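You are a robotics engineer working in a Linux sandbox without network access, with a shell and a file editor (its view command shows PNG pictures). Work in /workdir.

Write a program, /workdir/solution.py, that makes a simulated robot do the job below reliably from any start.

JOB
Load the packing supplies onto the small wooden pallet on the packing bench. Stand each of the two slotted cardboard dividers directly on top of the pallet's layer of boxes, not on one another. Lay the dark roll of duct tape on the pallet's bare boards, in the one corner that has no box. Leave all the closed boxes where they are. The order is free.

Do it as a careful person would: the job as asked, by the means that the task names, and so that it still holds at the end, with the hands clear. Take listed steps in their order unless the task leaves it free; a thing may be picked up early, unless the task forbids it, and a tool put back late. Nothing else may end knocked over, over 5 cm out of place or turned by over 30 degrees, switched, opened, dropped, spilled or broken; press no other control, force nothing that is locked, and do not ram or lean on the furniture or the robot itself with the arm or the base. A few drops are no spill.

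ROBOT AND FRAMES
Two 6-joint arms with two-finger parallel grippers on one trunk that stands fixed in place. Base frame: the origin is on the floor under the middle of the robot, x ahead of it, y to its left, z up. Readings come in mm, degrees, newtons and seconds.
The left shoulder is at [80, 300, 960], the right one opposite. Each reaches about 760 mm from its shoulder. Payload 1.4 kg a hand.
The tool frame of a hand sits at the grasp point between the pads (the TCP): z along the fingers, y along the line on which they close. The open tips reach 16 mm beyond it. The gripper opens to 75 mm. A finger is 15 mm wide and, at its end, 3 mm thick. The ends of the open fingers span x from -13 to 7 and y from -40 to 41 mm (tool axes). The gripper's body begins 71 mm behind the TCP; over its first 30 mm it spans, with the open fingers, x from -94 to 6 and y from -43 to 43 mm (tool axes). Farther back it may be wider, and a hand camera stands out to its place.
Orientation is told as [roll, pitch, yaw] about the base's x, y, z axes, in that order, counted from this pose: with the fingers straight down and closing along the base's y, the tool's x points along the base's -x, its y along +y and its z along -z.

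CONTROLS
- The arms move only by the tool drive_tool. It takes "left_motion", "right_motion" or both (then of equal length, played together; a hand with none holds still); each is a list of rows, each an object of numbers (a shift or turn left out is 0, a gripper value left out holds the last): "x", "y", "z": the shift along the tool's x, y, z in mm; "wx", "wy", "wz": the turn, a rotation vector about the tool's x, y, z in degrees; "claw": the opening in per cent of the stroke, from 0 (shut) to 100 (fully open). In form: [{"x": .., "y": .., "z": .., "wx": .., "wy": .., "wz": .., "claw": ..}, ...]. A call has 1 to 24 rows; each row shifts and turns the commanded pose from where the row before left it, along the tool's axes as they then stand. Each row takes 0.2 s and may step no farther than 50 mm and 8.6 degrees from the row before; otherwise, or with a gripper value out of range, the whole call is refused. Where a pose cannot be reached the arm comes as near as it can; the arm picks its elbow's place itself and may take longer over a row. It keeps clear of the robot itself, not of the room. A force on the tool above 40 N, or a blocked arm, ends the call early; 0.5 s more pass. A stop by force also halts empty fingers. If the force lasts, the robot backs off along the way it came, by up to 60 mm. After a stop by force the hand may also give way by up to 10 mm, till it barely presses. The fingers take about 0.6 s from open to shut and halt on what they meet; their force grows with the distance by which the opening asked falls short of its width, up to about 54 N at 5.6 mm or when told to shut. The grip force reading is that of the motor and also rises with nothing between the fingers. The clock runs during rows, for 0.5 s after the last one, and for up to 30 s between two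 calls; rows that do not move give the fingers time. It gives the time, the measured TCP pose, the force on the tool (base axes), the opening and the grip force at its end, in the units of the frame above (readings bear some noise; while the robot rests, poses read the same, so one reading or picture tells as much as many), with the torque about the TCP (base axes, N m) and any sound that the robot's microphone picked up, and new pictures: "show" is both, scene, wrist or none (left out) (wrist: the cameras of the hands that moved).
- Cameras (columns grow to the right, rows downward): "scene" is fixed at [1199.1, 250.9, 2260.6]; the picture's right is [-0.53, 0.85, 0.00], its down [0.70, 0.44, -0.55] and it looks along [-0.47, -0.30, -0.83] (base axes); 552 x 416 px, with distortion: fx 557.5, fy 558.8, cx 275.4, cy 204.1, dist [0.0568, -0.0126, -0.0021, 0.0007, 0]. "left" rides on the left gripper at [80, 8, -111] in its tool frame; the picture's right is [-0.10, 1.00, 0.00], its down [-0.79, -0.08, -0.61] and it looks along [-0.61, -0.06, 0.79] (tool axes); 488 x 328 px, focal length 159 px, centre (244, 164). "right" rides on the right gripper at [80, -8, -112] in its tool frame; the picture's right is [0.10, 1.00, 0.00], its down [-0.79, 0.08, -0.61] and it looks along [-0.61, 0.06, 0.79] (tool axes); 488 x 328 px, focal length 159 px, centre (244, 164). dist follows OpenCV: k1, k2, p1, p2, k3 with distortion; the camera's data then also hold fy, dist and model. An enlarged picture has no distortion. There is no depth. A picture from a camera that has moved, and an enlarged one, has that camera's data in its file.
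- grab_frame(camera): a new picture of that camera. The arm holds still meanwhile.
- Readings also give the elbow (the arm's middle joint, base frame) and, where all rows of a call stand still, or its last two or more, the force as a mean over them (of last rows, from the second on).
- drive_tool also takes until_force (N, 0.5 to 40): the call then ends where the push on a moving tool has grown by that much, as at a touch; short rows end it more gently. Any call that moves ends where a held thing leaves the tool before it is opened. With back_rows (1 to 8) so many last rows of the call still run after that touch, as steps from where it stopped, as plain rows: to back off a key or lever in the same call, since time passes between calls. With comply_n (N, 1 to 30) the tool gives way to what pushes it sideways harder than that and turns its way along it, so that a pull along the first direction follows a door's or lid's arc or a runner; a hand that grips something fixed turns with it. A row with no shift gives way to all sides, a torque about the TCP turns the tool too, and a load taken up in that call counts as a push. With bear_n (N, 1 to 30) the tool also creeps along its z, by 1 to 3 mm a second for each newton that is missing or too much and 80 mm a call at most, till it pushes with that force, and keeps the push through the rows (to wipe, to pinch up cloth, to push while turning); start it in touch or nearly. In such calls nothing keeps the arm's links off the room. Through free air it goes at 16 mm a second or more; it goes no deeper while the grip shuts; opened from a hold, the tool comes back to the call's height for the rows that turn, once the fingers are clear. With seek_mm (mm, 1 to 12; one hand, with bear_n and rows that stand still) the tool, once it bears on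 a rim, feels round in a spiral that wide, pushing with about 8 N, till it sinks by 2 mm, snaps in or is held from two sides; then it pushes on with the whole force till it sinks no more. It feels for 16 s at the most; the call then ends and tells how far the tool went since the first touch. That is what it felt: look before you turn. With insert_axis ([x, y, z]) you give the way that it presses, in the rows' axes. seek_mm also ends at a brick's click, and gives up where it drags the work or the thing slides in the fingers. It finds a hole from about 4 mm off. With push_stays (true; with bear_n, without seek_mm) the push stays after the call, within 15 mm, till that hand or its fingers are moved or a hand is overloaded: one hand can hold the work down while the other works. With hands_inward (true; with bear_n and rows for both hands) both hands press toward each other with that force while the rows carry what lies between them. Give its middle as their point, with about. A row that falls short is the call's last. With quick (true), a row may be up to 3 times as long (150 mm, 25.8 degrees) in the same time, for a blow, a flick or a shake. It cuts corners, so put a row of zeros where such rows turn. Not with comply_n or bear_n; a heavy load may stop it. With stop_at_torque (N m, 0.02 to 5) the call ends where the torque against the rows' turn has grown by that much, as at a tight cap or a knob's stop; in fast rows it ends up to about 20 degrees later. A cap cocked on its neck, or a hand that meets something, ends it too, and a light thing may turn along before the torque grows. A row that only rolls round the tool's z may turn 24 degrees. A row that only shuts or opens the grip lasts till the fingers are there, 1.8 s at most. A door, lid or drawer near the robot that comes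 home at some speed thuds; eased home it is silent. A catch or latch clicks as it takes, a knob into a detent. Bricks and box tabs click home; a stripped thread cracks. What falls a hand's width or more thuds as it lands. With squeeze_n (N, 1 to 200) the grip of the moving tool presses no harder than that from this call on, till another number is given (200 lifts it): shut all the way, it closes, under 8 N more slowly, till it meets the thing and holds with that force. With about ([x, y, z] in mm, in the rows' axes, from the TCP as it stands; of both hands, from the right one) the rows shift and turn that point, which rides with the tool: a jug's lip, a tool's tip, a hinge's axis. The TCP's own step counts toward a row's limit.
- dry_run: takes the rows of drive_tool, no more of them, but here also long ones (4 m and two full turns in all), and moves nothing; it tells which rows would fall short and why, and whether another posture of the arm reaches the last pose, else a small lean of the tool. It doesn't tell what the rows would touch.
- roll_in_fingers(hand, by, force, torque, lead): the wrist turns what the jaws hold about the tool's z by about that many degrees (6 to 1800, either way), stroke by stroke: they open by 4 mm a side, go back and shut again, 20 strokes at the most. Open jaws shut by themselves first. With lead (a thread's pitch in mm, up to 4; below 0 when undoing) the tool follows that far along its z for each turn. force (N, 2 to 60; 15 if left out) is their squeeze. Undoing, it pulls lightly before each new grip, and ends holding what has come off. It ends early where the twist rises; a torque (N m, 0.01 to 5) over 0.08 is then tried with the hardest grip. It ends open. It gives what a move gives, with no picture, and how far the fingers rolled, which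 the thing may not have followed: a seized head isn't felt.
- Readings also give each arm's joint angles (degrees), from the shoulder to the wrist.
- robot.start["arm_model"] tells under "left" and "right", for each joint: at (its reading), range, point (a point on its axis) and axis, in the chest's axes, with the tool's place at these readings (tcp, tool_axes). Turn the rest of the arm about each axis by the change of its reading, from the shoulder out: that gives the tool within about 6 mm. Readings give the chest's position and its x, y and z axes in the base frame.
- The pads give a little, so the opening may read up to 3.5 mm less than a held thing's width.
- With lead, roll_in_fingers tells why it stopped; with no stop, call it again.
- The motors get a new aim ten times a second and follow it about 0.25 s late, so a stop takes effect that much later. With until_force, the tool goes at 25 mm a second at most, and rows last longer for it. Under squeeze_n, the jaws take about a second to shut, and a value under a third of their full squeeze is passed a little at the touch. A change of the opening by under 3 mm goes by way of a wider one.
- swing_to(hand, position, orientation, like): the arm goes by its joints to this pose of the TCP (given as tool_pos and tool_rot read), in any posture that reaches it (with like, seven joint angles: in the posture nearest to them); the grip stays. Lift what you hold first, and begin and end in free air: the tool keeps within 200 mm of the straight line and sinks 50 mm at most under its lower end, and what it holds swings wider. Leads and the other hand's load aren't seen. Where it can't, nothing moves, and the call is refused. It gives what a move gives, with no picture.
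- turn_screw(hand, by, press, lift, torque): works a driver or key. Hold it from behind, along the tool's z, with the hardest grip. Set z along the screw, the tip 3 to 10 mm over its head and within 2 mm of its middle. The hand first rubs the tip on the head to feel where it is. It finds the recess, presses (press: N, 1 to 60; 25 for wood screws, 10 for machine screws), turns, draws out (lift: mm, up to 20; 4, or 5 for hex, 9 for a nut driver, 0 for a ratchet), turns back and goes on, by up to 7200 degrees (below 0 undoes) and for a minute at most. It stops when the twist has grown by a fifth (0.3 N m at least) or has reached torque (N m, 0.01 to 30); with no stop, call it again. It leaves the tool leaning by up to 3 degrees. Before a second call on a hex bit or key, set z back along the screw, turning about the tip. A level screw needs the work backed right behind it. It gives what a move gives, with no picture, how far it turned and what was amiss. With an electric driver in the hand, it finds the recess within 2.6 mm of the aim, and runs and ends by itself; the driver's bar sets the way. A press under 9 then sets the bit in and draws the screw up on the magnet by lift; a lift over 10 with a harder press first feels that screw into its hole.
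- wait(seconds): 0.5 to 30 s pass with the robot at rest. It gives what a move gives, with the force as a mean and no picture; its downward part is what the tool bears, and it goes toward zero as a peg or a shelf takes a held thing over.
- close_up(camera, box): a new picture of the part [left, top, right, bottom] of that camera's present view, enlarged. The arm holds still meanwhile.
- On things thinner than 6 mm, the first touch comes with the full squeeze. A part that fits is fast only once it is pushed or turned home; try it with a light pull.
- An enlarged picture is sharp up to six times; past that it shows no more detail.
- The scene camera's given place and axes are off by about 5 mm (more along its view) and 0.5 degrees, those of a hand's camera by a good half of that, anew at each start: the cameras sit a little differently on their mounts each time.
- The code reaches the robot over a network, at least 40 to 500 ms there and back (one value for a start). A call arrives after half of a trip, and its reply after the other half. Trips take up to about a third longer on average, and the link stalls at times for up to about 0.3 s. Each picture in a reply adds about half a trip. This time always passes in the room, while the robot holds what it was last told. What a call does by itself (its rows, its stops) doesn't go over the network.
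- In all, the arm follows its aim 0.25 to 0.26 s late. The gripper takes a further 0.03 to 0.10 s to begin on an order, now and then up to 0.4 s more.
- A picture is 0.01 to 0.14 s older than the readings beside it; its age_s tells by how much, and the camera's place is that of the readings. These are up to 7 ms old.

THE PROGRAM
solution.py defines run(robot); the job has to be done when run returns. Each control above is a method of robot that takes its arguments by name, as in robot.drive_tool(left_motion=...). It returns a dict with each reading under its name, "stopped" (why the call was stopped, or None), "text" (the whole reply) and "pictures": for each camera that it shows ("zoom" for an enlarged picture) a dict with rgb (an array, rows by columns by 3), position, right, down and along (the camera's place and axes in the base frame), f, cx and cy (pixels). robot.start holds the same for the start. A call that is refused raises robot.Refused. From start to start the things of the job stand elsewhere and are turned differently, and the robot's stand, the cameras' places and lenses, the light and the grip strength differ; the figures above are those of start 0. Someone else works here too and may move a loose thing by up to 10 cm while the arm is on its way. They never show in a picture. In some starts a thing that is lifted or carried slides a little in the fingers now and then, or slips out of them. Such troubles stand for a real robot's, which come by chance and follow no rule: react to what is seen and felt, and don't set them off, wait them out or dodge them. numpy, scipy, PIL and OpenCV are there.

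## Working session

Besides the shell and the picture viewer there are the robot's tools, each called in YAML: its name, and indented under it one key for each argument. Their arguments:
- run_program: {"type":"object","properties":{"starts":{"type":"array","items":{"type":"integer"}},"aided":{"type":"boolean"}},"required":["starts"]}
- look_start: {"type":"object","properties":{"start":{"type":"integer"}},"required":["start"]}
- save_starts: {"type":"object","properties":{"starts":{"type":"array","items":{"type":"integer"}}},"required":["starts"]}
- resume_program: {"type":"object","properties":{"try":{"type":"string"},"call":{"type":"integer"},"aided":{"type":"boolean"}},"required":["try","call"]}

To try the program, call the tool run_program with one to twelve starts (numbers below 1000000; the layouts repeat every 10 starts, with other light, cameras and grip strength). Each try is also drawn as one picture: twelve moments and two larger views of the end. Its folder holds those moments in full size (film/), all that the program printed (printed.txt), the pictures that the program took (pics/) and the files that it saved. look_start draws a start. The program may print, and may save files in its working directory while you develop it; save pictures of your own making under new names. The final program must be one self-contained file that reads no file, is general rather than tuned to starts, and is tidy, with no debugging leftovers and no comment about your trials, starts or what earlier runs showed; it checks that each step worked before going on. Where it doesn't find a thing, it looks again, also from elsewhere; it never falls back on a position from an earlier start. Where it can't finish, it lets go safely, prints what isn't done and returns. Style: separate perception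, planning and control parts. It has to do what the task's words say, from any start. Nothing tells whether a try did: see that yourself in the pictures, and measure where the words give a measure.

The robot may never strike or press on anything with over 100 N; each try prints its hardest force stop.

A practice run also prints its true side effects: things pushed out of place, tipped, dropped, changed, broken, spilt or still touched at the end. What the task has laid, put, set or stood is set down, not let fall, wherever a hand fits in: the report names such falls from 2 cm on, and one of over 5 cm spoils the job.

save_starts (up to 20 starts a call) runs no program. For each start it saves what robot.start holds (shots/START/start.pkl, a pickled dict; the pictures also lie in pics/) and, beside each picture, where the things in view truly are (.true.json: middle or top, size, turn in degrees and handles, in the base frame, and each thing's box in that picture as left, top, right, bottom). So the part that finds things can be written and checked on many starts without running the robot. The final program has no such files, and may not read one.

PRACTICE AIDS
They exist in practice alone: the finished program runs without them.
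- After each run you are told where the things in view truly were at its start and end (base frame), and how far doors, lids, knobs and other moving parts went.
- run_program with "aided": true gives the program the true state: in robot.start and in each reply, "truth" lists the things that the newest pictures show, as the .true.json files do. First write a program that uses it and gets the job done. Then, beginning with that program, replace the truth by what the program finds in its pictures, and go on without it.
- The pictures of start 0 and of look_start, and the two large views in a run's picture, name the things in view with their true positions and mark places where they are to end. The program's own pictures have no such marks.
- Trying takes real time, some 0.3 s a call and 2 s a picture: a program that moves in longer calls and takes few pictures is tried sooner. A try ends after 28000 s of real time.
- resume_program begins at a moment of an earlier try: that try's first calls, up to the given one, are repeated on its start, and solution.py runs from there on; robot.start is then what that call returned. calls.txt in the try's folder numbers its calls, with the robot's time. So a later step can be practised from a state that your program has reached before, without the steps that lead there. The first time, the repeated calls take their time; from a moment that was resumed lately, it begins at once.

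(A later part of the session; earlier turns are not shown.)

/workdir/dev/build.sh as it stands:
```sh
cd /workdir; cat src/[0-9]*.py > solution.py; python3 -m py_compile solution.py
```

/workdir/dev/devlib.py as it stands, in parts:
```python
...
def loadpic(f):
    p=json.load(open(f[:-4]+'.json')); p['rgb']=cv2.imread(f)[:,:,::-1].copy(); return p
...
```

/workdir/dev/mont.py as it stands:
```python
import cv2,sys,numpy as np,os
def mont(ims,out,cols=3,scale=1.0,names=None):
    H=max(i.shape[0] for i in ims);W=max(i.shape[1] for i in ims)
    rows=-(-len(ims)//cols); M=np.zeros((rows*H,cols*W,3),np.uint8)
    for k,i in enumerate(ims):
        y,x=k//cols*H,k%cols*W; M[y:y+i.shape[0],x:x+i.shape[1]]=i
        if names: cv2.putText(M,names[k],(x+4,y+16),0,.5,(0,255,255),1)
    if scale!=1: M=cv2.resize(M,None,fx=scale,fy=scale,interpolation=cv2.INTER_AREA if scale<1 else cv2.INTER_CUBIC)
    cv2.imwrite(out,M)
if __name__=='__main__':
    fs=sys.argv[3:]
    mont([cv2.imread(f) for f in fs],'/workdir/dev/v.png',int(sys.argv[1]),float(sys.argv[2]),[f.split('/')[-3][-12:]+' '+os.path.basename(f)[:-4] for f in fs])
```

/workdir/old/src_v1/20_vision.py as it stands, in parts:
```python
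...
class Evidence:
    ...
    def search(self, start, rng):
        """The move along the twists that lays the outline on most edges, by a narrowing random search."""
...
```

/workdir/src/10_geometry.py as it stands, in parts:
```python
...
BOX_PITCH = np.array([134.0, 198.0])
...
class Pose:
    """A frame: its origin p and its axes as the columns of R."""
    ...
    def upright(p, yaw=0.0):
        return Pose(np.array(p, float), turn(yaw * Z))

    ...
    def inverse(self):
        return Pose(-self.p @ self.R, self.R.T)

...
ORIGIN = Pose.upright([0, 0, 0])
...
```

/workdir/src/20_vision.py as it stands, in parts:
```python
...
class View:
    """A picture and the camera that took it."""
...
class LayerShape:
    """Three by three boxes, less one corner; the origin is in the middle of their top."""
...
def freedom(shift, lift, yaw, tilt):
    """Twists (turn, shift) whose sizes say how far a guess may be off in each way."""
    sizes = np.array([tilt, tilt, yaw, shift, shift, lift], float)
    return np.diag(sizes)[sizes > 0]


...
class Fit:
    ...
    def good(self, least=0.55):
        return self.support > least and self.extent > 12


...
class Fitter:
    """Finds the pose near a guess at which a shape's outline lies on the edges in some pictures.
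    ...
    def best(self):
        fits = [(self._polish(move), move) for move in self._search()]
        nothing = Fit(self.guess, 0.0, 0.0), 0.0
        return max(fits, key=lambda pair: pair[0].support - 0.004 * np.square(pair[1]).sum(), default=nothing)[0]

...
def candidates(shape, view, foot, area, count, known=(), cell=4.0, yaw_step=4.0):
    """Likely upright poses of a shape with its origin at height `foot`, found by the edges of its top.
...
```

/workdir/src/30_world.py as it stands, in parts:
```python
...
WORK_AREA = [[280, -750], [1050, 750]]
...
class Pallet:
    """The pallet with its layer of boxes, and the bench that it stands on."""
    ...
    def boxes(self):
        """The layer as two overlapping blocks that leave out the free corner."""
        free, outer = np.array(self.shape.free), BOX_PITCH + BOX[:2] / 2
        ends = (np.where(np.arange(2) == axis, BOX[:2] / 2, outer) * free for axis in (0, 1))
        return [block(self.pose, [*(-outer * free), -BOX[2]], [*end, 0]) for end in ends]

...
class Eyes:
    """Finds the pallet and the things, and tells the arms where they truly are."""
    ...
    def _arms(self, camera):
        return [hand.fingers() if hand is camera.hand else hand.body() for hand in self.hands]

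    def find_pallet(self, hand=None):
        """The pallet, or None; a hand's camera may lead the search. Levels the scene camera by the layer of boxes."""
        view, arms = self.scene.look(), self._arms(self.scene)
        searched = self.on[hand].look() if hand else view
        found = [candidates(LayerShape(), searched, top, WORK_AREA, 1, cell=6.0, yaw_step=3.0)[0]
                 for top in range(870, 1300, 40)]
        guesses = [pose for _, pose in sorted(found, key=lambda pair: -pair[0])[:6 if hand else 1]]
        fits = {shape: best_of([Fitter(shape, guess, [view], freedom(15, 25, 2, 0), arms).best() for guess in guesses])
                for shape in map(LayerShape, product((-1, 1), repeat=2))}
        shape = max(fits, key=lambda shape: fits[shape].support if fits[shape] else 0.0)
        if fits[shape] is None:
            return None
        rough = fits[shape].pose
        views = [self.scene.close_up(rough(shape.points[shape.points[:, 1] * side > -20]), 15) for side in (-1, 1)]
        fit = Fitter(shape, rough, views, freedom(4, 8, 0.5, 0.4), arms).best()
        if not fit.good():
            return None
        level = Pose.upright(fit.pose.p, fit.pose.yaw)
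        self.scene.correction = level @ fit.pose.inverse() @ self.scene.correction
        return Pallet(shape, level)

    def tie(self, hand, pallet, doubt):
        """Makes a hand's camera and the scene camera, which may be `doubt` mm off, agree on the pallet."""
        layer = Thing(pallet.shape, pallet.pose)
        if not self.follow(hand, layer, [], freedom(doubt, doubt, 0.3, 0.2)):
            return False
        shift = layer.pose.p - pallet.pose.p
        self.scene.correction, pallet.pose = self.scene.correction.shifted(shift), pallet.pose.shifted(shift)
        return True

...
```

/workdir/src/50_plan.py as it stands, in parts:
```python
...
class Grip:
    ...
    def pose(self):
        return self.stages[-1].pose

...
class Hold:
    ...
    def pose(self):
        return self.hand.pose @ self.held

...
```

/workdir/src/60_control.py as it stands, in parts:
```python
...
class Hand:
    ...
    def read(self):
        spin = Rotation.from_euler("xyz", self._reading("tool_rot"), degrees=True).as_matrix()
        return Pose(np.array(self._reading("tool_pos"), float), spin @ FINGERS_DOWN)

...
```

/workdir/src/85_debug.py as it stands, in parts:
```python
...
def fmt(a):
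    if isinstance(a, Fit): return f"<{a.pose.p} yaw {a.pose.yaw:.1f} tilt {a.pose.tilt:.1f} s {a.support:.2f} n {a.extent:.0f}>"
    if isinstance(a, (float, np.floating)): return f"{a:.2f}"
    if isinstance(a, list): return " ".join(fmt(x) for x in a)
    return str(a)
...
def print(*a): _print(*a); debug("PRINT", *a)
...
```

```bash
cd /workdir && python3 - <<'E'
p='src/30_world.py'; s=open(p).read()
a=s.index("    def find_pallet(self, hand=None):"); b=s.index("    def tie(self")
s=s[:a]+'''    def _layer_near(self, guesses, twists):
        """The shape and the fit of the layer that the scene camera bears out best, near any of these guesses."""
        fits = [(shape, Fitter(shape, guess, [self.scene.whole], twists, self._arms(self.scene)).best())
                for shape in map(LayerShape, product((-1, 1), repeat=2)) for guess in guesses]
        return max(fits, key=lambda pair: pair[1].support * pair[1].good(0.0))

    def find_pallet(self, hand=None):
        """The pallet, or None; a hand's camera may lead the search. Levels the scene camera by the layer of boxes."""
        self.scene.look()
        searched = self.on[hand].look() if hand else self.scene.whole
        found = [candidates(LayerShape(), searched, top, WORK_AREA, 1, cell=6.0, yaw_step=3.0)[0]
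                 for top in range(870, 1300, 40)]
        guesses = [pose for _, pose in sorted(found, key=lambda pair: -pair[0])[:6 if hand else 1]]
        _, fit = self._layer_near(guesses, freedom(15, 25, 2, 0))
        a_box_off = [fit.pose @ Pose.upright([*(step * BOX_PITCH), 0]) for step in product((-1, 0, 1), repeat=2)]
        shape, fit = self._layer_near(a_box_off, freedom(4, 6, 0.5, 0))
        debug("layer", shape.free, fit)
        if not fit.good():
            return None
        views = [self.scene.close_up(fit.pose(shape.points[shape.points[:, 1] * side > -20]), 15) for side in (-1, 1)]
        fit = Fitter(shape, fit.pose, views, freedom(4, 8, 0.5, 0.4), self._arms(self.scene)).best()
        if not fit.good():
            return None
        level = Pose.upright(fit.pose.p, fit.pose.yaw)
        self.scene.correction = level @ fit.pose.inverse() @ self.scene.correction
        return Pallet(shape, level)

'''+s[b:]
open(p,'w').write(s)
E
cat > dev/t18.py <<'E'
exec(open('/workdir/dev/devlib.py').read())
debug=lambda *a:print('   ',*[fmt(x) for x in a])
class Cam:
    def __init__(s,v): s.whole=v; s.correction=ORIGIN; s.hand=None
    def look(s): return s.whole
    def close_up(s,*a): return s.whole
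def eyes(sv,hv=None):
    e=Eyes.__new__(Eyes); e.hands=[]; e.scene=Cam(sv); e.on={'h':Cam(hv)}; return e
for run in sys.argv[1:]:
    fs=sorted(glob.glob(f'/workdir/runs/{run}/pics/*.png'))
    scenes=[g for g in fs if 'scene' in g and '000_' not in g]
    t0=time.time(); print(run,'scene'); eyes(View(loadpic(scenes[0]))).find_pallet(); print('    t',round(time.time()-t0,1))
    if run[:3] not in ('024','025'): continue
    for f in [f for f in fs if ('left' in f or 'right' in f) and '000_' not in f][:2]:
        print(run,f[-13:]); eyes(View(loadpic([g for g in scenes if g<f][-1])),View(loadpic(f))).find_pallet('h')
E
(python3 dev/t18.py 024_start4 024_start5 > /tmp/a1 & python3 dev/t18.py 025_start0 025_start1 025_start4 > /tmp/a2 & python3 dev/t18.py 014_start4{0,1,2,3,4,5,6,7,8,9} 012_start3{0,1,2,3,4,5,6,7,8,9} > /tmp/a3; wait); cat /tmp/a1 /tmp/a2; paste - - - < /tmp/a3
```

```text
024_start4 scene
    PRINT 024_start4 scene
    PRINT     PRINT 024_start4 scene
    PRINT     PRINT     PRINT 024_start4 scene
    PRINT     PRINT     PRINT     PRINT 024_start4 scene
    PRINT     PRINT     PRINT     PRINT     PRINT 024_start4 scene
    PRINT     PRINT     PRINT     PRINT     PRINT     PRINT 024_start4 scene
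    PRINT     PRINT     PRINT     PRINT     PRINT     PRINT     PRINT 024_start4 scene
    PRINT     PRINT     PRINT     PRINT     PRINT     PRINT     PRINT     PRINT 024_start4 scene
    PRINT     PRINT     PRINT     PRINT     PRINT     PRINT     PRINT     PRINT     PRINT 024_start4 scene
    PRINT     PRINT     PRINT     PRINT     PRINT     PRINT     PRINT     PRINT     PRINT     PRINT 024_start4 scene
    PRINT     PRINT     PRINT     PRINT     PRINT     PRINT     PRINT     PRINT     PRINT     PRINT     PRINT 024_start4 scene
    PRINT     PRINT     PRINT     PRINT     PRINT     PRINT     PRINT     PRINT     PRINT     PRINT     PRINT     PRINT 024_start4 scene
    PRINT     PRINT     PRINT     PRINT     PRINT     PRINT     PRINT     PRINT     PRINT     PRINT     PRINT     PRINT     PRINT 024_start4 scene
    PRINT     PRINT     PRINT     PRINT     PRINT     PRINT     PRINT     PRINT     PRINT     PRINT     PRINT     PRINT     PRINT     PRINT 024_start4 scene
    PRINT     PRINT     PRINT     PRINT     PRINT     PRINT     PRINT     PRINT     PRINT     PRINT     PRINT     PRINT     PRINT     PRINT     PRINT 024_start4 scene
    PRINT     PRINT     PRINT     PRINT     PRINT     PRINT     PRINT     PRINT     PRINT     PRINT     PRINT     PRINT     PRINT     PRINT     PRINT     PRINT 024_start4 scene
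    PRINT     PRINT     PRINT     PRINT     PRINT     PRINT     PRINT     PRINT     PRINT     PRINT     PRINT     PRINT     PRINT     PRINT     PRINT     PRINT     PRINT 024_start4 scene
    PRINT     PRINT     PRINT     PRINT     PRINT     PRINT     PRINT     PRINT     PRINT     PRINT     PRINT     PRINT     PRINT     PRINT     PRINT     PRINT     PRINT     PRINT 024_start4 scene
    PRINT     PRINT     PRINT     PRINT     PRINT     PRINT     PRINT     PRINT     PRINT     PRINT     PRINT     PRINT     PRINT     PRINT     PRINT     PRINT     PRINT     PRINT     PRINT 024_start4 scene
    PRINT     PRINT     PRINT     PRINT     PRINT     PRINT     PRINT     PRINT     PRINT     PRINT     PRINT     PRINT     PRINT     PRINT     PRINT     PRINT     PRINT     PRINT     PRINT     PRINT 024_start4 scene
    PRINT     PRINT     PRINT     PRINT     PRINT     PRINT     PRINT     PRINT     PRINT     PRINT     PRINT     PRINT     PRINT     PRINT     PRINT     PRINT     PRINT     PRINT     PRINT     PRINT     PRINT 024_start4 scene
    PRINT     PRINT     PRINT     PRINT     PRINT     PRINT     PRINT     PRINT     PRINT     PRINT     PRINT     PRINT     PRINT     PRINT     PRINT     PRINT     PRINT     PRINT     PRINT     PRINT     PRINT     PRINT 024_start4 scene
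    PRINT     PRINT     PRINT     PRINT     PRINT     PRINT     PRINT     PRINT     PRINT     PRINT     PRINT     PRINT     PRINT     PRINT     PRINT     PRINT     PRINT     PRINT     PRINT     PRINT     PRINT     PRINT     PRINT 024_start4 scene
    PRINT     PRINT     PRINT     PRINT     PRINT     PRINT     PRINT     PRINT     PRINT     PRINT     PRINT     PRINT     PRINT     PRINT     PRINT     PRINT     PRINT     PRINT     PRINT     PRINT     PRINT     PRINT     PRINT     PRINT 024_start4 scene
    PRINT     PRINT     PRINT     PRINT     PRINT     PRINT     PRINT     PRINT     PRINT     PRINT     PRINT     PRINT     PRINT     PRINT     PRINT     PRINT     PRINT     PRINT     PRINT     PRINT     PRINT     PRINT     PRINT     PRINT     PRINT 024_start4 scene
    PRINT     PRINT     PRINT     PRINT     PRINT     PRINT     PRINT     PRINT     PRINT     PRINT     PRINT     PRINT     PRINT     PRINT     PRINT     PRINT     PRINT     PRINT     PRINT     PRINT     PRINT     PRINT     PRINT     PRINT     PRINT     PRINT 024_start4 scene
    PRINT     PRINT     PRINT     PRINT     PRINT     PRINT     PRINT     PRINT     PRINT     PRINT     PRINT     PRINT     PRINT     PRINT     PRINT     PRINT     PRINT     PRINT     PRINT     PRINT     PRINT     PRINT     PRINT     PRINT     PRINT     PRINT     PRINT 024_start4 scene
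    PRINT     PRINT     PRINT     PRINT     PRINT     PRINT     PRINT     PRINT     PRINT     PRINT     PRINT     PRINT     PRINT     PRINT     PRINT     PRINT     PRINT     PRINT     PRINT     PRINT     PRINT     PRINT     PRINT     PRINT     PRINT     PRINT     PRINT     PRINT 024_start4 scene
    PRINT     PRINT     PRINT     PRINT     PRINT     PRINT     PRINT     PRINT     PRINT     PRINT     PRINT     PRINT     PRINT     PRINT     PRINT     PRINT     PRINT     PRINT     PRINT     PRINT     PRINT     PRINT     PRINT     PRINT     PRINT     PRINT     PRINT     PRINT     PRINT 024_start4 scene
    PRINT     PRINT     PRINT     PRINT     PRINT     PRINT     PRINT     PRINT     PRINT     PRINT     PRINT     PRINT     PRINT     PRINT     PRINT     PRINT     PRINT     PRINT     PRINT     PRINT     PRINT     PRINT     PRINT     PRINT     PRINT     PRINT     PRINT     PRINT     PRINT     PRINT 024_start4 scene
    PRINT     PRINT     PRINT     PRINT     PRINT     PRINT     PRINT     PRINT     PRINT     PRINT     PRINT     PRINT     PRINT     PRINT     PRINT     PRINT     PRINT     PRINT     PRINT     PRINT     PRINT     PRINT     PRINT     PRINT     PRINT     PRINT     PRINT     PRINT     PRINT     PRINT     PRINT 024_start4 scene
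    PRINT     PRINT     PRINT     PRINT     PRINT     PRINT     PRINT     PRINT     PRINT     PRINT     PRINT     PRINT     PRINT     PRINT     PRINT     PRINT     PRINT     PRINT     PRINT     PRINT     PRINT     PRINT     PRINT     PRINT     PRINT     PRINT     PRINT     PRINT     PRINT     PRINT     PRINT     PRINT 024_start4 scene
    PRINT     PRINT     PRINT     PRINT     PRINT     PRINT     PRINT     PRINT     PRINT     PRINT     PRINT     PRINT     PRINT     PRINT     PRINT     PRINT     PRINT     PRINT     PRINT     PRINT     PRINT     PRINT     PRINT     PRINT     PRINT     PRINT     PRINT     PRINT     PRINT     PRINT     PRINT     PRINT     PRINT 024_start4 scene
    PRINT     PRINT     PRINT     PRINT     PRINT     PRINT     PRINT     PRINT     PRINT     PRINT     PRINT     PRINT     PRINT     PRINT     PRINT     PRINT     PRINT     PRINT     PRINT     PRINT     PRINT     PRINT     PRINT     PRINT     PRINT     PRINT     PRINT     PRINT     PRINT     PRINT     PRINT     PRINT     PRINT     PRINT 024_start4 scene
    PRINT     PRINT     PRINT     PRINT     PRINT     PRINT     PRINT     PRINT     PRINT     PRINT     PRINT     PRINT     PRINT     PRINT     PRINT     PRINT     PRINT     PRINT     PRINT     PRINT     PRINT     PRINT     PRINT     PRINT     PRINT     PRINT     PRINT     PRINT     PRINT     PRINT     PRINT     PRINT     PRINT     PRINT     PRINT 024_start4 scene
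    PRINT     PRINT     PRINT     PRINT     PRINT     PRINT     PRINT     PRINT     PRINT     PRINT     PRINT     PRINT     PRINT     PRINT     PRINT     PRINT     PRINT     PRINT     PRINT     PRINT     PRINT     PRINT     PRINT     PRINT     PRINT     PRINT     PRINT     PRINT     PRINT     PRINT     PRINT     PRINT     PRINT     PRINT     PRINT     PRINT 024_start4 scene
    PRINT     PRINT     PRINT     PRINT     PRINT     PRINT     PRINT     PRINT     PRINT     PRINT     PRINT     PRINT     PRINT     PRINT     PRINT     PRINT     PRINT     PRINT     PRINT     PRINT     PRINT     PRINT     PRINT     PRINT     PRINT     PRINT     PRINT     PRINT     PRINT     PRINT     PRINT     PRINT     PRINT     PRINT     PRINT     PRINT     PRINT 024_start4 scene
    PRINT     PRINT     PRINT     PRINT     PRINT     PRINT     PRINT     PRINT     PRINT     PRINT     PRINT     PRINT     PRINT     PRINT     PRINT     PRINT     PRINT     PRINT     PRINT     PRINT     PRINT     PRINT     PRINT     PRINT     PRINT     PRINT     PRINT     PRINT     PRINT     PRINT     PRINT     PRINT     PRINT     PRINT     PRINT     PRINT     PRINT     PRINT 024_start4 scene
    PRINT     PRINT     PRINT     PRINT     PRINT     PRINT     PRINT     PRINT     PRINT     PRINT     PRINT     PRINT     PRINT     PRINT     PRINT     PRINT     PRINT     PRINT     PRINT     PRINT     PRINT     PRINT     PRINT     PRINT     PRINT     PRINT     PRINT     PRINT     PRINT     PRINT     PRINT     PRINT     PRINT     PRINT     PRINT     PRINT     PRINT     PRINT     PRINT 024_start4 scene
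    PRINT     PRINT     PRINT     PRINT     PRINT     PRINT     PRINT     PRINT     PRINT     PRINT     PRINT     PRINT     PRINT     PRINT     PRINT     PRINT     PRINT     PRINT     PRINT     PRINT     PRINT     PRINT     PRINT     PRINT     PRINT     PRINT     PRINT     PRINT     PRINT     PRINT     PRINT     PRINT     PRINT     PRINT     PRINT     PRINT     PRINT     PRINT     PRINT     PRINT 024_start4 scene
    PRINT     PRINT     PRINT     PRINT     PRINT     PRINT     PRINT     PRINT     PRINT     PRINT     PRINT     PRINT     PRINT     PRINT     PRINT     PRINT     PRINT     PRINT     PRINT     PRINT     PRINT     PRINT     PRINT     PRINT     PRINT     PRINT     PRINT     PRINT     PRINT     PRINT     PRINT     PRINT     PRINT     PRINT     PRINT     PRINT     PRINT     PRINT     PRINT     PRINT     PRINT 024_start4 scene
    PRINT     PRINT     PRINT     PRINT     PRINT     PRINT     PRINT     PRINT     PRINT     PRINT     PRINT     PRINT     PRINT     PRINT     PRINT     PRINT     PRINT     PRINT     PRINT     PRINT     PRINT     PRINT     PRINT     PRINT     PRINT     PRINT     PRINT     PRINT     PRINT     PRINT     PRINT     PRINT     PRINT     PRINT     PRINT     PRINT     PRINT     PRINT     PRINT     PRINT     PRINT     PRINT 024_start4 scene
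    PRINT     PRINT     PRINT     PRINT     PRINT     PRINT     PRINT     PRINT     PRINT     PRINT     PRINT     PRINT     PRINT     PRINT     PRINT     PRINT     PRINT     PRINT     PRINT     PRINT     PRINT     PRINT     PRINT     PRINT     PRINT     PRINT     PRINT     PRINT     PRINT     PRINT     PRINT     PRINT     PRINT     PRINT     PRINT     PRINT     PRINT     PRINT     PRINT     PRINT     PRINT     PRINT     PRINT 024_start4 scene
    PRINT     PRINT     PRINT     PRINT     PRINT     PRINT     PRINT     PRINT     PRINT     PRINT     PRINT     PRINT     PRINT     PRINT     PRINT     PRINT     PRINT     PRINT     PRINT     PRINT     PRINT     PRINT     PRINT     PRINT     PRINT     PRINT     PRINT     PRINT     PRINT     PRINT     PRINT     PRINT     PRINT     PRINT     PRINT     PRINT     PRINT     PRINT     PRINT     PRINT     PRINT     PRINT     PRINT     PRINT 024_start4 scene
    PRINT     PRINT     PRINT     PRINT     PRINT     PRINT     PRINT     PRINT     PRINT     PRINT     PRINT     PRINT     PRINT     PRINT     PRINT     PRINT     PRINT     PRINT     PRINT     PRINT     PRINT     PRINT     PRINT     PRINT     PRINT     PRINT     PRINT     PRINT     PRINT     PRINT     PRINT     PRINT     PRINT     PRINT     PRINT     PRINT     PRINT     PRINT     PRINT     PRINT     PRINT     PRINT     PRINT     PRINT     PRINT 024_start4 scene
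    PRINT     PRINT     PRINT     PRINT     PRINT     PRINT     PRINT     PRINT     PRINT     PRINT     PRINT     PRINT     PRINT     PRINT     PRINT     PRINT     PRINT     PRINT     PRINT     PRINT     PRINT     PRINT     PRINT     PRINT     PRINT     PRINT     PRINT     PRINT     PRINT     PRINT     PRINT     PRINT     PRINT     PRINT     PRINT     PRINT     PRINT     PRINT     PRINT     PRINT     PRINT     PRINT     PRINT     PRINT     PRINT     PRINT 024_start4 scene
< truncated lines 48-1166 >
...PRINT     PRINT     PRINT     PRINT     PRINT     PRINT     PRINT     PRINT     PRINT     PRINT     PRINT     PRINT     PRINT     PRINT     PRINT     PRINT     PRINT     PRINT     PRINT     PRINT     PRINT     PRINT     PRINT     PRINT     PRINT     PRINT     PRINT     PRINT     PRINT     PRINT     PRINT     PRINT     PRINT     PRINT     PRINT     PRINT     PRINT     PRINT     PRINT     PRINT     PRINT     PRINT     PRINT     PRINT     PRINT     PRINT     PRINT     PRINT     PRINT     PRINT     PRINT     PRINT     PRINT     PRINT     PRINT     PRINT     PRINT     PRINT     PRINT     PRINT     PRINT     PRINT     PRINT     PRINT     PRINT     PRINT     PRINT     PRINT     PRINT     PRINT     PRINT     PRINT     PRINT     PRINT     PRINT     PRINT     PRINT     PRINT     PRINT     PRINT     PRINT     PRINT     PRINT     PRINT     PRINT     PRINT     PRINT 014_start40 scene
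    PRINT     PRINT     PRINT     PRINT     PRINT     PRINT     PRINT     PRINT     PRINT     PRINT     PRINT     PRINT     PRINT     PRINT     PRINT     PRINT     PRINT     PRINT     PRINT     PRINT     PRINT     PRINT     PRINT     PRINT     PRINT     PRINT     PRINT     PRINT     PRINT     PRINT     PRINT     PRINT     PRINT     PRINT     PRINT     PRINT     PRINT     PRINT     PRINT     PRINT     PRINT     PRINT     PRINT     PRINT     PRINT     PRINT     PRINT     PRINT     PRINT     PRINT     PRINT     PRINT     PRINT     PRINT     PRINT     PRINT     PRINT     PRINT     PRINT     PRINT     PRINT     PRINT     PRINT     PRINT     PRINT     PRINT     PRINT     PRINT     PRINT     PRINT     PRINT     PRINT     PRINT     PRINT     PRINT     PRINT     PRINT     PRINT     PRINT     PRINT     PRINT     PRINT     PRINT     PRINT     PRINT     PRINT     PRINT     PRINT     PRINT     PRINT     PRINT     PRINT     PRINT     PRINT     PRINT     PRINT     PRINT     PRINT     PRINT     PRINT     PRINT     PRINT     PRINT     PRINT     PRINT     PRINT     PRINT     PRINT     PRINT     PRINT     PRINT     PRINT     PRINT     PRINT     PRINT     PRINT     PRINT     PRINT     PRINT     PRINT     PRINT     PRINT     PRINT     PRINT     PRINT     PRINT     PRINT     PRINT     PRINT     PRINT     PRINT     PRINT     PRINT     PRINT     PRINT     PRINT     PRINT     PRINT     PRINT     PRINT     PRINT     PRINT     PRINT     PRINT     PRINT     PRINT     PRINT     PRINT     PRINT     PRINT     PRINT     PRINT     PRINT     PRINT     PRINT     PRINT     PRINT     PRINT     PRINT     PRINT     PRINT     PRINT     PRINT     PRINT     PRINT     PRINT     PRINT     PRINT     PRINT     PRINT     PRINT     PRINT     PRINT     PRINT     PRINT     PRINT     PRINT     PRINT     PRINT     PRINT     PRINT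     PRINT     PRINT     PRINT     PRINT     PRINT     PRINT     PRINT     PRINT     PRINT     PRINT     PRINT     PRINT     PRINT     PRINT     PRINT     PRINT     PRINT     PRINT     PRINT     PRINT     PRINT     PRINT     PRINT     PRINT     PRINT     PRINT     PRINT     PRINT     PRINT     PRINT     PRINT     PRINT     PRINT     PRINT     PRINT     PRINT     PRINT     PRINT     PRINT     PRINT     PRINT     PRINT     PRINT     PRINT     PRINT     PRINT     PRINT     PRINT     PRINT     PRINT     PRINT     PRINT     PRINT     PRINT     PRINT     PRINT     PRINT     PRINT     PRINT     PRINT     PRINT     PRINT     PRINT     PRINT     PRINT     PRINT     PRINT     PRINT     PRINT     PRINT     PRINT     PRINT     PRINT     PRINT     PRINT     PRINT     PRINT     PRINT     PRINT     PRINT     PRINT     PRINT     PRINT     PRINT     PRINT     PRINT     PRINT     PRINT     PRINT     PRINT     PRINT     PRINT     PRINT     PRINT     PRINT     PRINT     PRINT     PRINT     PRINT     PRINT     PRINT     PRINT     PRINT     PRINT     PRINT     PRINT     PRINT     PRINT     PRINT     PRINT     PRINT     PRINT     PRINT     PRINT     PRINT     PRINT     PRINT     PRINT     PRINT     PRINT     PRINT     PRINT     PRINT     PRINT     PRINT     PRINT     PRINT     PRINT     PRINT     PRINT     PRINT     PRINT     PRINT     PRINT     PRINT     PRINT     PRINT     PRINT     PRINT     PRINT     PRINT     PRINT     PRINT     PRINT     PRINT     PRINT     PRINT     PRINT     PRINT     PRINT     PRINT     PRINT     PRINT     PRINT     PRINT     PRINT     PRINT     PRINT     PRINT     PRINT     PRINT     PRINT     PRINT     PRINT     PRINT     PRINT     PRINT     PRINT     PRINT     PRINT     PRINT     PRINT     PRINT     PRINT     PRINT     PRINT     PRINT     PRINT     PRINT     PRINT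     PRINT     PRINT     PRINT     PRINT     PRINT     PRINT     PRINT     PRINT     PRINT     PRINT     PRINT     PRINT     PRINT     PRINT     PRINT     PRINT     PRINT     PRINT     PRINT     PRINT     PRINT     PRINT     PRINT     PRINT     PRINT     PRINT     PRINT     PRINT     PRINT     PRINT     PRINT     PRINT     PRINT     PRINT     PRINT     PRINT     PRINT     PRINT     PRINT     PRINT     PRINT     PRINT     PRINT     PRINT     PRINT     PRINT     PRINT     PRINT     PRINT     PRINT     PRINT     PRINT     PRINT     PRINT     PRINT     PRINT     PRINT     PRINT     PRINT     PRINT     PRINT     PRINT     PRINT     PRINT     PRINT     PRINT     PRINT     PRINT     PRINT     PRINT     PRINT     PRINT     PRINT     PRINT     PRINT     PRINT     PRINT     PRINT     PRINT     PRINT     PRINT     PRINT     PRINT     PRINT     PRINT     PRINT     PRINT     PRINT     PRINT     PRINT     PRINT     PRINT     PRINT     PRINT     PRINT     PRINT     PRINT     PRINT     PRINT     PRINT     PRINT     PRINT     PRINT     PRINT     PRINT     PRINT     PRINT     PRINT     PRINT     PRINT     PRINT     PRINT     PRINT     PRINT     PRINT     PRINT     PRINT     PRINT     PRINT     PRINT     PRINT     PRINT     PRINT     PRINT     PRINT     PRINT     PRINT     PRINT     PRINT     PRINT     PRINT     PRINT     PRINT     PRINT     PRINT     PRINT     PRINT 014_start40 scene	    PRINT     PRINT     PRINT     PRINT     PRINT     PRINT     PRINT     PRINT     PRINT     PRINT     PRINT     PRINT     PRINT     PRINT     PRINT     PRINT     PRINT     PRINT     PRINT     PRINT     PRINT     PRINT     PRINT     PRINT     PRINT     PRINT     PRINT     PRINT     PRINT     PRINT     PRINT     PRINT     PRINT     PRINT     PRINT     PRINT     PRINT     PRINT     PRINT     PRINT     PRINT     PRINT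     PRINT     PRINT     PRINT     PRINT     PRINT     PRINT     PRINT     PRINT     PRINT     PRINT     PRINT     PRINT     PRINT     PRINT     PRINT     PRINT     PRINT     PRINT     PRINT     PRINT     PRINT     PRINT     PRINT     PRINT     PRINT     PRINT     PRINT     PRINT     PRINT     PRINT     PRINT     PRINT     PRINT     PRINT     PRINT     PRINT     PRINT     PRINT     PRINT     PRINT     PRINT     PRINT     PRINT     PRINT     PRINT     PRINT     PRINT     PRINT     PRINT     PRINT     PRINT     PRINT     PRINT     PRINT     PRINT     PRINT     PRINT     PRINT     PRINT     PRINT     PRINT     PRINT     PRINT     PRINT     PRINT     PRINT     PRINT     PRINT     PRINT     PRINT     PRINT     PRINT     PRINT     PRINT     PRINT     PRINT     PRINT     PRINT     PRINT     PRINT     PRINT     PRINT     PRINT     PRINT     PRINT     PRINT     PRINT     PRINT     PRINT     PRINT     PRINT     PRINT     PRINT     PRINT     PRINT     PRINT     PRINT     PRINT     PRINT     PRINT     PRINT     PRINT     PRINT     PRINT     PRINT     PRINT     PRINT     PRINT     PRINT     PRINT     PRINT     PRINT     PRINT     PRINT     PRINT     PRINT     PRINT     PRINT     PRINT     PRINT     PRINT     PRINT     PRINT     PRINT     PRINT     PRINT     PRINT     PRINT     PRINT     PRINT     PRINT     PRINT     PRINT     PRINT     PRINT     PRINT     PRINT     PRINT     PRINT     PRINT     PRINT     PRINT     PRINT     PRINT     PRINT     PRINT     PRINT     PRINT     PRINT     PRINT     PRINT     PRINT     PRINT     PRINT     PRINT     PRINT     PRINT     PRINT     PRINT     PRINT     PRINT     PRINT     PRINT     PRINT     PRINT     PRINT     PRINT     PRINT     PRINT     PRINT     PRINT     PRINT     PRINT     PRINT     PRINT     PRINT     PRINT     PRINT     PRINT     PRINT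     PRINT     PRINT     PRINT     PRINT     PRINT     PRINT     PRINT     PRINT     PRINT     PRINT     PRINT     PRINT     PRINT     PRINT     PRINT     PRINT     PRINT     PRINT     PRINT     PRINT     PRINT     PRINT     PRINT     PRINT     PRINT     PRINT     PRINT     PRINT     PRINT     PRINT     PRINT     PRINT     PRINT     PRINT     PRINT     PRINT     PRINT     PRINT     PRINT     PRINT     PRINT     PRINT     PRINT     PRINT     PRINT     PRINT     PRINT     PRINT     PRINT     PRINT     PRINT     PRINT     PRINT     PRINT     PRINT     PRINT     PRINT     PRINT     PRINT     PRINT     PRINT     PRINT     PRINT     PRINT     PRINT     PRINT     PRINT     PRINT     PRINT     PRINT     PRINT     PRINT     PRINT     PRINT     PRINT     PRINT     PRINT     PRINT     PRINT     PRINT     PRINT     PRINT     PRINT     PRINT     PRINT     PRINT     PRINT     PRINT     PRINT     PRINT     PRINT     PRINT     PRINT     PRINT     PRINT     PRINT     PRINT     PRINT     PRINT     PRINT     PRINT     PRINT     PRINT     PRINT     PRINT     PRINT     PRINT     PRINT     PRINT     PRINT     PRINT     PRINT     PRINT     PRINT     PRINT     PRINT     PRINT     PRINT     PRINT     PRINT     PRINT     PRINT     PRINT     PRINT     PRINT     PRINT     PRINT     PRINT     PRINT     PRINT     PRINT     PRINT     PRINT     PRINT     PRINT     PRINT     PRINT     PRINT     PRINT     PRINT     PRINT     PRINT     PRINT     PRINT     PRINT     PRINT     PRINT     PRINT     PRINT     PRINT     PRINT     PRINT     PRINT     PRINT     PRINT     PRINT     PRINT     PRINT     PRINT     PRINT     PRINT     PRINT     PRINT     PRINT     PRINT     PRINT     PRINT     PRINT     PRINT     PRINT     PRINT     PRINT     PRINT     PRINT     PRINT     PRINT     PRINT     PRINT     PRINT     PRINT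     PRINT     PRINT     PRINT     PRINT     PRINT     PRINT     PRINT     PRINT     PRINT     PRINT     PRINT     PRINT     PRINT     PRINT     PRINT     PRINT     PRINT     PRINT     PRINT     PRINT     PRINT     PRINT     PRINT     PRINT     PRINT     PRINT     PRINT     PRINT     PRINT     PRINT     PRINT     PRINT     PRINT     PRINT     PRINT     PRINT     PRINT     PRINT     PRINT     PRINT     PRINT     PRINT     PRINT     PRINT     PRINT     PRINT     PRINT     PRINT     PRINT     PRINT     PRINT     PRINT     PRINT     PRINT     PRINT     PRINT     PRINT     PRINT     PRINT     PRINT     PRINT     PRINT     PRINT     PRINT     PRINT     PRINT     PRINT     PRINT     PRINT     PRINT     PRINT     PRINT     PRINT     PRINT     PRINT     PRINT     PRINT     PRINT     PRINT     PRINT     PRINT     PRINT     PRINT     PRINT     PRINT     PRINT     PRINT     PRINT     PRINT     PRINT     PRINT     PRINT     PRINT     PRINT     PRINT     PRINT     PRINT 014_start40 scene	Traceback (most recent call last):
Traceback (most recent call last):
Traceback (most recent call last):
  File "/workdir/dev/t18.py", line 12, in <module>
    t0=time.time(); print(run,'scene'); eyes(View(loadpic(scenes[0]))).find_pallet(); print('    t',round(time.time()-t0,1))
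                    ~~~~~^^^^^^^^^^^^^
  File "/workdir/src/85_debug.py", line 13, in print
    def print(*a): _print(*a); debug("PRINT", *a)
                               ~~~~~^^^^^^^^^^^^^
  File "/workdir/dev/t18.py", line 2, in <lambda>
    debug=lambda *a:print('   ',*[fmt(x) for x in a])
                    ~~~~~^^^^^^^^^^^^^^^^^^^^^^^^^^^^
  File "/workdir/src/85_debug.py", line 13, in print
    def print(*a): _print(*a); debug("PRINT", *a)
                               ~~~~~^^^^^^^^^^^^^
  File "/workdir/dev/t18.py", line 2, in <lambda>
    debug=lambda *a:print('   ',*[fmt(x) for x in a])
                    ~~~~~^^^^^^^^^^^^^^^^^^^^^^^^^^^^
  File "/workdir/src/85_debug.py", line 13, in print
    def print(*a): _print(*a); debug("PRINT", *a)
                               ~~~~~^^^^^^^^^^^^^
  File "/workdir/dev/t18.py", line 2, in <lambda>
    debug=lambda *a:print('   ',*[fmt(x) for x in a])
                    ~~~~~^^^^^^^^^^^^^^^^^^^^^^^^^^^^
  File "/workdir/src/85_debug.py", line 13, in print
    def print(*a): _print(*a); debug("PRINT", *a)
                               ~~~~~^^^^^^^^^^^^^
  File "/workdir/dev/t18.py", line 2, in <lambda>
    debug=lambda *a:print('   ',*[fmt(x) for x in a])
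                    ~~~~~^^^^^^^^^^^^^^^^^^^^^^^^^^^^
  File "/workdir/src/85_debug.py", line 13, in print
    def print(*a): _print(*a); debug("PRINT", *a)
                               ~~~~~^^^^^^^^^^^^^
  File "/workdir/dev/t18.py", line 2, in <lambda>
    debug=lambda *a:print('   ',*[fmt(x) for x in a])
                    ~~~~~^^^^^^^^^^^^^^^^^^^^^^^^^^^^
  File "/workdir/src/85_debug.py", line 13, in print
    def print(*a): _print(*a); debug("PRINT", *a)
                               ~~~~~^^^^^^^^^^^^^
  File "/workdir/dev/t18.py", line 2, in <lambda>
    debug=lambda *a:print('   ',*[fmt(x) for x in a])
                    ~~~~~^^^^^^^^^^^^^^^^^^^^^^^^^^^^
  File "/workdir/src/85_debug.py", line 13, in print
    def print(*a): _print(*a); debug("PRINT", *a)
                               ~~~~~^^^^^^^^^^^^^
  File "/workdir/dev/t18.py", line 2, in <lambda>
    debug=lambda *a:print('   ',*[fmt(x) for x in a])
                    ~~~~~^^^^^^^^^^^^^^^^^^^^^^^^^^^^
  File "/workdir/src/85_debug.py", line 13, in print
    def print(*a): _print(*a); debug("PRINT", *a)
                               ~~~~~^^^^^^^^^^^^^
  File "/workdir/dev/t18.py", line 2, in <lambda>
    debug=lambda *a:print('   ',*[fmt(x) for x in a])
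                    ~~~~~^^^^^^^^^^^^^^^^^^^^^^^^^^^^
  File "/workdir/src/85_debug.py", line 13, in print
    def print(*a): _print(*a); debug("PRINT", *a)
                               ~~~~~^^^^^^^^^^^^^
  File "/workdir/dev/t18.py", line 2, in <lambda>
    debug=lambda *a:print('   ',*[fmt(x) for x in a])
                    ~~~~~^^^^^^^^^^^^^^^^^^^^^^^^^^^^
  File "/workdir/src/85_debug.py", line 13, in print
    def print(*a): _print(*a); debug("PRINT", *a)
                               ~~~~~^^^^^^^^^^^^^
  File "/workdir/dev/t18.py", line 2, in <lambda>
    debug=lambda *a:print('   ',*[fmt(x) for x in a])
                    ~~~~~^^^^^^^^^^^^^^^^^^^^^^^^^^^^
  File "/workdir/src/85_debug.py", line 13, in print
    def print(*a): _print(*a); debug("PRINT", *a)
                               ~~~~~^^^^^^^^^^^^^
  File "/workdir/dev/t18.py", line 2, in <lambda>
    debug=lambda *a:print('   ',*[fmt(x) for x in a])
                    ~~~~~^^^^^^^^^^^^^^^^^^^^^^^^^^^^
  File "/workdir/src/85_debug.py", line 13, in print
< truncated lines 74-8935 >
...('   ',*[fmt(x) for x in a])
                    ~~~~~^^^^^^^^^^^^^^^^^^^^^^^^^^^^
  File "/workdir/src/85_debug.py", line 13, in print
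    def print(*a): _print(*a); debug("PRINT", *a)
                               ~~~~~^^^^^^^^^^^^^
  File "/workdir/dev/t18.py", line 2, in <lambda>
    debug=lambda *a:print('   ',*[fmt(x) for x in a])
                    ~~~~~^^^^^^^^^^^^^^^^^^^^^^^^^^^^
  File "/workdir/src/85_debug.py", line 13, in print
    def print(*a): _print(*a); debug("PRINT", *a)
                               ~~~~~^^^^^^^^^^^^^
  File "/workdir/dev/t18.py", line 2, in <lambda>
    debug=lambda *a:print('   ',*[fmt(x) for x in a])
                    ~~~~~^^^^^^^^^^^^^^^^^^^^^^^^^^^^
  File "/workdir/src/85_debug.py", line 13, in print
    def print(*a): _print(*a); debug("PRINT", *a)
                               ~~~~~^^^^^^^^^^^^^
  File "/workdir/dev/t18.py", line 2, in <lambda>
    debug=lambda *a:print('   ',*[fmt(x) for x in a])
                    ~~~~~^^^^^^^^^^^^^^^^^^^^^^^^^^^^
  File "/workdir/src/85_debug.py", line 13, in print
    def print(*a): _print(*a); debug("PRINT", *a)
                               ~~~~~^^^^^^^^^^^^^
  File "/workdir/dev/t18.py", line 2, in <lambda>
    debug=lambda *a:print('   ',*[fmt(x) for x in a])
                    ~~~~~^^^^^^^^^^^^^^^^^^^^^^^^^^^^
  File "/workdir/src/85_debug.py", line 13, in print
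    def print(*a): _print(*a); debug("PRINT", *a)
                               ~~~~~^^^^^^^^^^^^^
  File "/workdir/dev/t18.py", line 2, in <lambda>
    debug=lambda *a:print('   ',*[fmt(x) for x in a])
                    ~~~~~^^^^^^^^^^^^^^^^^^^^^^^^^^^^
  File "/workdir/src/85_debug.py", line 13, in print
    def print(*a): _print(*a); debug("PRINT", *a)
                               ~~~~~^^^^^^^^^^^^^
  File "/workdir/dev/t18.py", line 2, in <lambda>
    debug=lambda *a:print('   ',*[fmt(x) for x in a])
                    ~~~~~^^^^^^^^^^^^^^^^^^^^^^^^^^^^
  File "/workdir/src/85_debug.py", line 13, in print
    def print(*a): _print(*a); debug("PRINT", *a)
                               ~~~~~^^^^^^^^^^^^^
  File "/workdir/dev/t18.py", line 2, in <lambda>
    debug=lambda *a:print('   ',*[fmt(x) for x in a])
                    ~~~~~^^^^^^^^^^^^^^^^^^^^^^^^^^^^
  File "/workdir/src/85_debug.py", line 13, in print
    def print(*a): _print(*a); debug("PRINT", *a)
                               ~~~~~^^^^^^^^^^^^^
  File "/workdir/dev/t18.py", line 2, in <lambda>
    debug=lambda *a:print('   ',*[fmt(x) for x in a])
                    ~~~~~^^^^^^^^^^^^^^^^^^^^^^^^^^^^
  File "/workdir/src/85_debug.py", line 13, in print
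    def print(*a): _print(*a); debug("PRINT", *a)
                               ~~~~~^^^^^^^^^^^^^
  File "/workdir/dev/t18.py", line 2, in <lambda>
    debug=lambda *a:print('   ',*[fmt(x) for x in a])
                    ~~~~~^^^^^^^^^^^^^^^^^^^^^^^^^^^^
  File "/workdir/src/85_debug.py", line 13, in print
    def print(*a): _print(*a); debug("PRINT", *a)
                               ~~~~~^^^^^^^^^^^^^
  File "/workdir/dev/t18.py", line 2, in <lambda>
    debug=lambda *a:print('   ',*[fmt(x) for x in a])
                    ~~~~~^^^^^^^^^^^^^^^^^^^^^^^^^^^^
  File "/workdir/src/85_debug.py", line 13, in print
    def print(*a): _print(*a); debug("PRINT", *a)
                               ~~~~~^^^^^^^^^^^^^
  File "/workdir/dev/t18.py", line 2, in <lambda>
    debug=lambda *a:print('   ',*[fmt(x) for x in a])
                    ~~~~~^^^^^^^^^^^^^^^^^^^^^^^^^^^^
  File "/workdir/src/85_debug.py", line 13, in print
    def print(*a): _print(*a); debug("PRINT", *a)
                               ~~~~~^^^^^^^^^^^^^
RecursionError: maximum recursion depth exceeded
```

```bash
cd /workdir && sed -i 's/^debug=lambda.*/print=_print\ndebug=lambda *a:print("   ",*[fmt(x) for x in a])/' dev/t18.py && (python3 dev/t18.py 024_start4 024_start5 > /tmp/a1 2>&1 & python3 dev/t18.py 025_start0 025_start1 025_start4 > /tmp/a2 2>&1 & python3 dev/t18.py 014_start4{0,1,2,3,4,5,6,7,8,9} 012_start3{0,1,2,3,4,5,6,7,8,9} > /tmp/a3 2>&1; wait); (cat /tmp/a1 /tmp/a2; paste - - - < /tmp/a3) | cut -c1-130 | head -70
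```

```text
Still running in the background as job /tmp/bash_jobs.1000/fe05c33172be (pid 6716).
```

```bash
J=/tmp/bash_jobs.1000/fe05c33172be; ls $J; cat $J/rc 2>/dev/null; nproc; pgrep -af t18.py | cut -c1-80; (cat /tmp/a1 /tmp/a2; paste - - - < /tmp/a3) | cut -c1-130 | head -70
```

```text
pid
rc
stderr
stdout
waiter
0
2
024_start4 scene
    layer (-1, 1) <[ 561.7 -296.6 1070.5] yaw -0.7 tilt 0.0 s 0.96 n 110>
    t 47.7
024_start4 016_right.png
    layer (-1, 1) <[ 561.7 -296.6 1070.5] yaw -0.7 tilt 0.0 s 0.96 n 110>
024_start4 /022_left.png
    layer (-1, 1) <[1109.7 -323.2 1225.4] yaw 67.1 tilt 0.0 s 0.12 n 33>
024_start5 scene
    layer (-1, 1) <[ 662.1 -286.9 1077.3] yaw -0.2 tilt 0.0 s 0.85 n 110>
    t 42.3
024_start5 017_right.png
    layer (-1, 1) <[ 662.1 -286.9 1077.3] yaw -0.2 tilt 0.0 s 0.85 n 110>
024_start5 /026_left.png
    layer (1, -1) <[ 607.6   45.2 1225.7] yaw 89.8 tilt 0.0 s 0.23 n 110>
025_start0 scene
    layer (-1, 1) <[ 615.6 -287.2 1050.1] yaw 0.1 tilt 0.0 s 0.91 n 110>
    t 51.1
025_start0 016_right.png
    layer (-1, 1) <[ 615.6 -287.2 1050.1] yaw 0.1 tilt 0.0 s 0.91 n 110>
025_start0 /025_left.png
    layer (-1, -1) <[ 925.6   30.3 1161.9] yaw 70.2 tilt 0.0 s 0.11 n 76>
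025_start1 scene
    layer (-1, 1) <[ 610.7 -253.1 1057.5] yaw 0.1 tilt 0.0 s 0.96 n 110>
    t 48.2
025_start1 016_right.png
    layer (-1, 1) <[ 610.7 -252.9 1057.6] yaw 0.1 tilt 0.0 s 0.96 n 110>
025_start1 /025_left.png
    layer (-1, 1) <[ 610.7 -253.  1057.5] yaw 0.1 tilt 0.0 s 0.96 n 110>
025_start4 scene
    layer (-1, 1) <[ 561.7 -296.6 1070.5] yaw -0.7 tilt 0.0 s 0.96 n 110>
    t 28.7
025_start4 016_right.png
    layer (-1, 1) <[ 561.7 -296.6 1070.5] yaw -0.7 tilt 0.0 s 0.96 n 110>
025_start4 /025_left.png
    layer (-1, -1) <[1185.1 -611.2 1125. ] yaw 43.3 tilt 0.0 s 0.12 n 13>
014_start40 scene	    layer (-1, 1) <[ 614.4 -298.6 1067.7] yaw 0.2 tilt 0.0 s 0.91 n 110>	    t 45.1
014_start41 scene	    layer (-1, 1) <[ 613.  -245.  1074.5] yaw 0.2 tilt 0.0 s 0.90 n 110>	    t 47.9
014_start42 scene	    layer (-1, 1) <[ 610.8 -249.7 1070.1] yaw -0.2 tilt 0.0 s 0.94 n 110>	    t 52.7
014_start43 scene	    layer (-1, 1) <[ 624.1 -246.9 1071.1] yaw -0.5 tilt 0.0 s 0.92 n 110>	    t 46.9
014_start44 scene	    layer (-1, 1) <[ 558.8 -294.3 1072.9] yaw -0.2 tilt 0.0 s 0.93 n 110>	    t 37.0
014_start45 scene	    layer (-1, 1) <[ 652.2 -299.1 1073.6] yaw -0.3 tilt 0.0 s 0.93 n 110>	    t 44.5
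014_start46 scene	    layer (-1, 1) <[ 598.3 -252.9 1072.7] yaw 0.1 tilt 0.0 s 0.91 n 110>	    t 40.8
014_start47 scene	    layer (-1, 1) <[ 620.2 -251.7 1071.1] yaw 0.3 tilt 0.0 s 0.94 n 110>	    t 32.3
014_start48 scene	    layer (-1, 1) <[ 561.8 -310.5 1078.4] yaw -0.5 tilt 0.0 s 0.90 n 110>	    t 26.7
014_start49 scene	    layer (-1, 1) <[ 608.4 -243.3 1077.4] yaw -0.4 tilt 0.0 s 0.95 n 110>	    t 25.5
012_start30 scene	    layer (-1, 1) <[ 620.4 -294.5 1077. ] yaw -0.5 tilt 0.0 s 0.93 n 110>	    t 25.1
012_start31 scene	    layer (-1, 1) <[ 618.8 -260.4 1070.4] yaw -0.0 tilt 0.0 s 0.91 n 110>	    t 21.6
012_start32 scene	    layer (-1, 1) <[ 602.6 -250.5 1074. ] yaw -0.1 tilt 0.0 s 0.94 n 110>	    t 21.4
012_start33 scene	    layer (-1, 1) <[ 606.7 -247.7 1063.6] yaw 0.2 tilt 0.0 s 0.93 n 110>	    t 22.4
012_start34 scene	    layer (-1, 1) <[ 555.8 -303.2 1062.8] yaw 0.1 tilt 0.0 s 0.97 n 110>	    t 22.6
012_start35 scene	    layer (-1, 1) <[ 664.2 -299.1 1074.9] yaw 0.1 tilt 0.0 s 0.93 n 110>	    t 21.4
012_start36 scene	    layer (-1, 1) <[ 614.9 -255.2 1066.2] yaw -0.1 tilt 0.0 s 0.93 n 110>	    t 21.8
012_start37 scene	    layer (-1, 1) <[ 604.  -243.5 1078.5] yaw -0.5 tilt 0.0 s 0.93 n 110>	    t 23.3
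012_start38 scene	    layer (-1, 1) <[ 554.1 -300.4 1081.6] yaw -0.0 tilt 0.0 s 0.91 n 110>	    t 23.8
012_start39 scene	    layer (-1, 1) <[ 613.2 -250.2 1052.3] yaw 0.1 tilt 0.0 s 0.94 n 110>	    t 22.4
```

```bash
cd /workdir && python3 - <<'E'
p='src/30_world.py'; s=open(p).read()
a='''        _, fit = self._layer_near(guesses, freedom(15, 25, 2, 0))
        a_box_off = [fit.pose @ Pose.upright([*(step * BOX_PITCH), 0]) for step in product((-1, 0, 1), repeat=2)]
        shape, fit = self._layer_near(a_box_off, freedom(4, 6, 0.5, 0))
'''
b='''        shape, fit = self._layer_near(guesses, freedom(15, 25, 2, 0))
        if not fit.good(0.8):  # it may lie a box off
            guesses = [fit.pose @ Pose.upright([*(step * BOX_PITCH), 0]) for step in product((-1, 0, 1), repeat=2)]
            shape, fit = self._layer_near(guesses, freedom(4, 6, 0.5, 0))
'''
assert a in s
open(p,'w').write(s.replace(a,b))
E
timeout 400 python3 dev/t18.py 025_start1 025_start4 2>&1 | cut -c1-120 | head -16; sh dev/build.sh
```

```text
025_start1 scene
    layer (-1, 1) <[ 610.7 -253.  1057.6] yaw 0.1 tilt 0.0 s 0.96 n 110>
    t 7.5
025_start1 016_right.png
    layer (-1, 1) <[ 610.7 -252.9 1057.6] yaw 0.1 tilt 0.0 s 0.96 n 110>
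025_start1 /025_left.png
    layer (-1, 1) <[ 610.7 -253.  1057.5] yaw 0.1 tilt 0.0 s 0.96 n 110>
025_start4 scene
    layer (-1, 1) <[ 561.7 -296.6 1070.5] yaw -0.7 tilt 0.0 s 0.96 n 110>
    t 6.7
025_start4 016_right.png
    layer (-1, 1) <[ 561.7 -296.6 1070.5] yaw -0.7 tilt 0.0 s 0.96 n 110>
025_start4 /025_left.png
    layer (-1, -1) <[1185.1 -611.2 1125. ] yaw 43.3 tilt 0.0 s 0.12 n 13>
```

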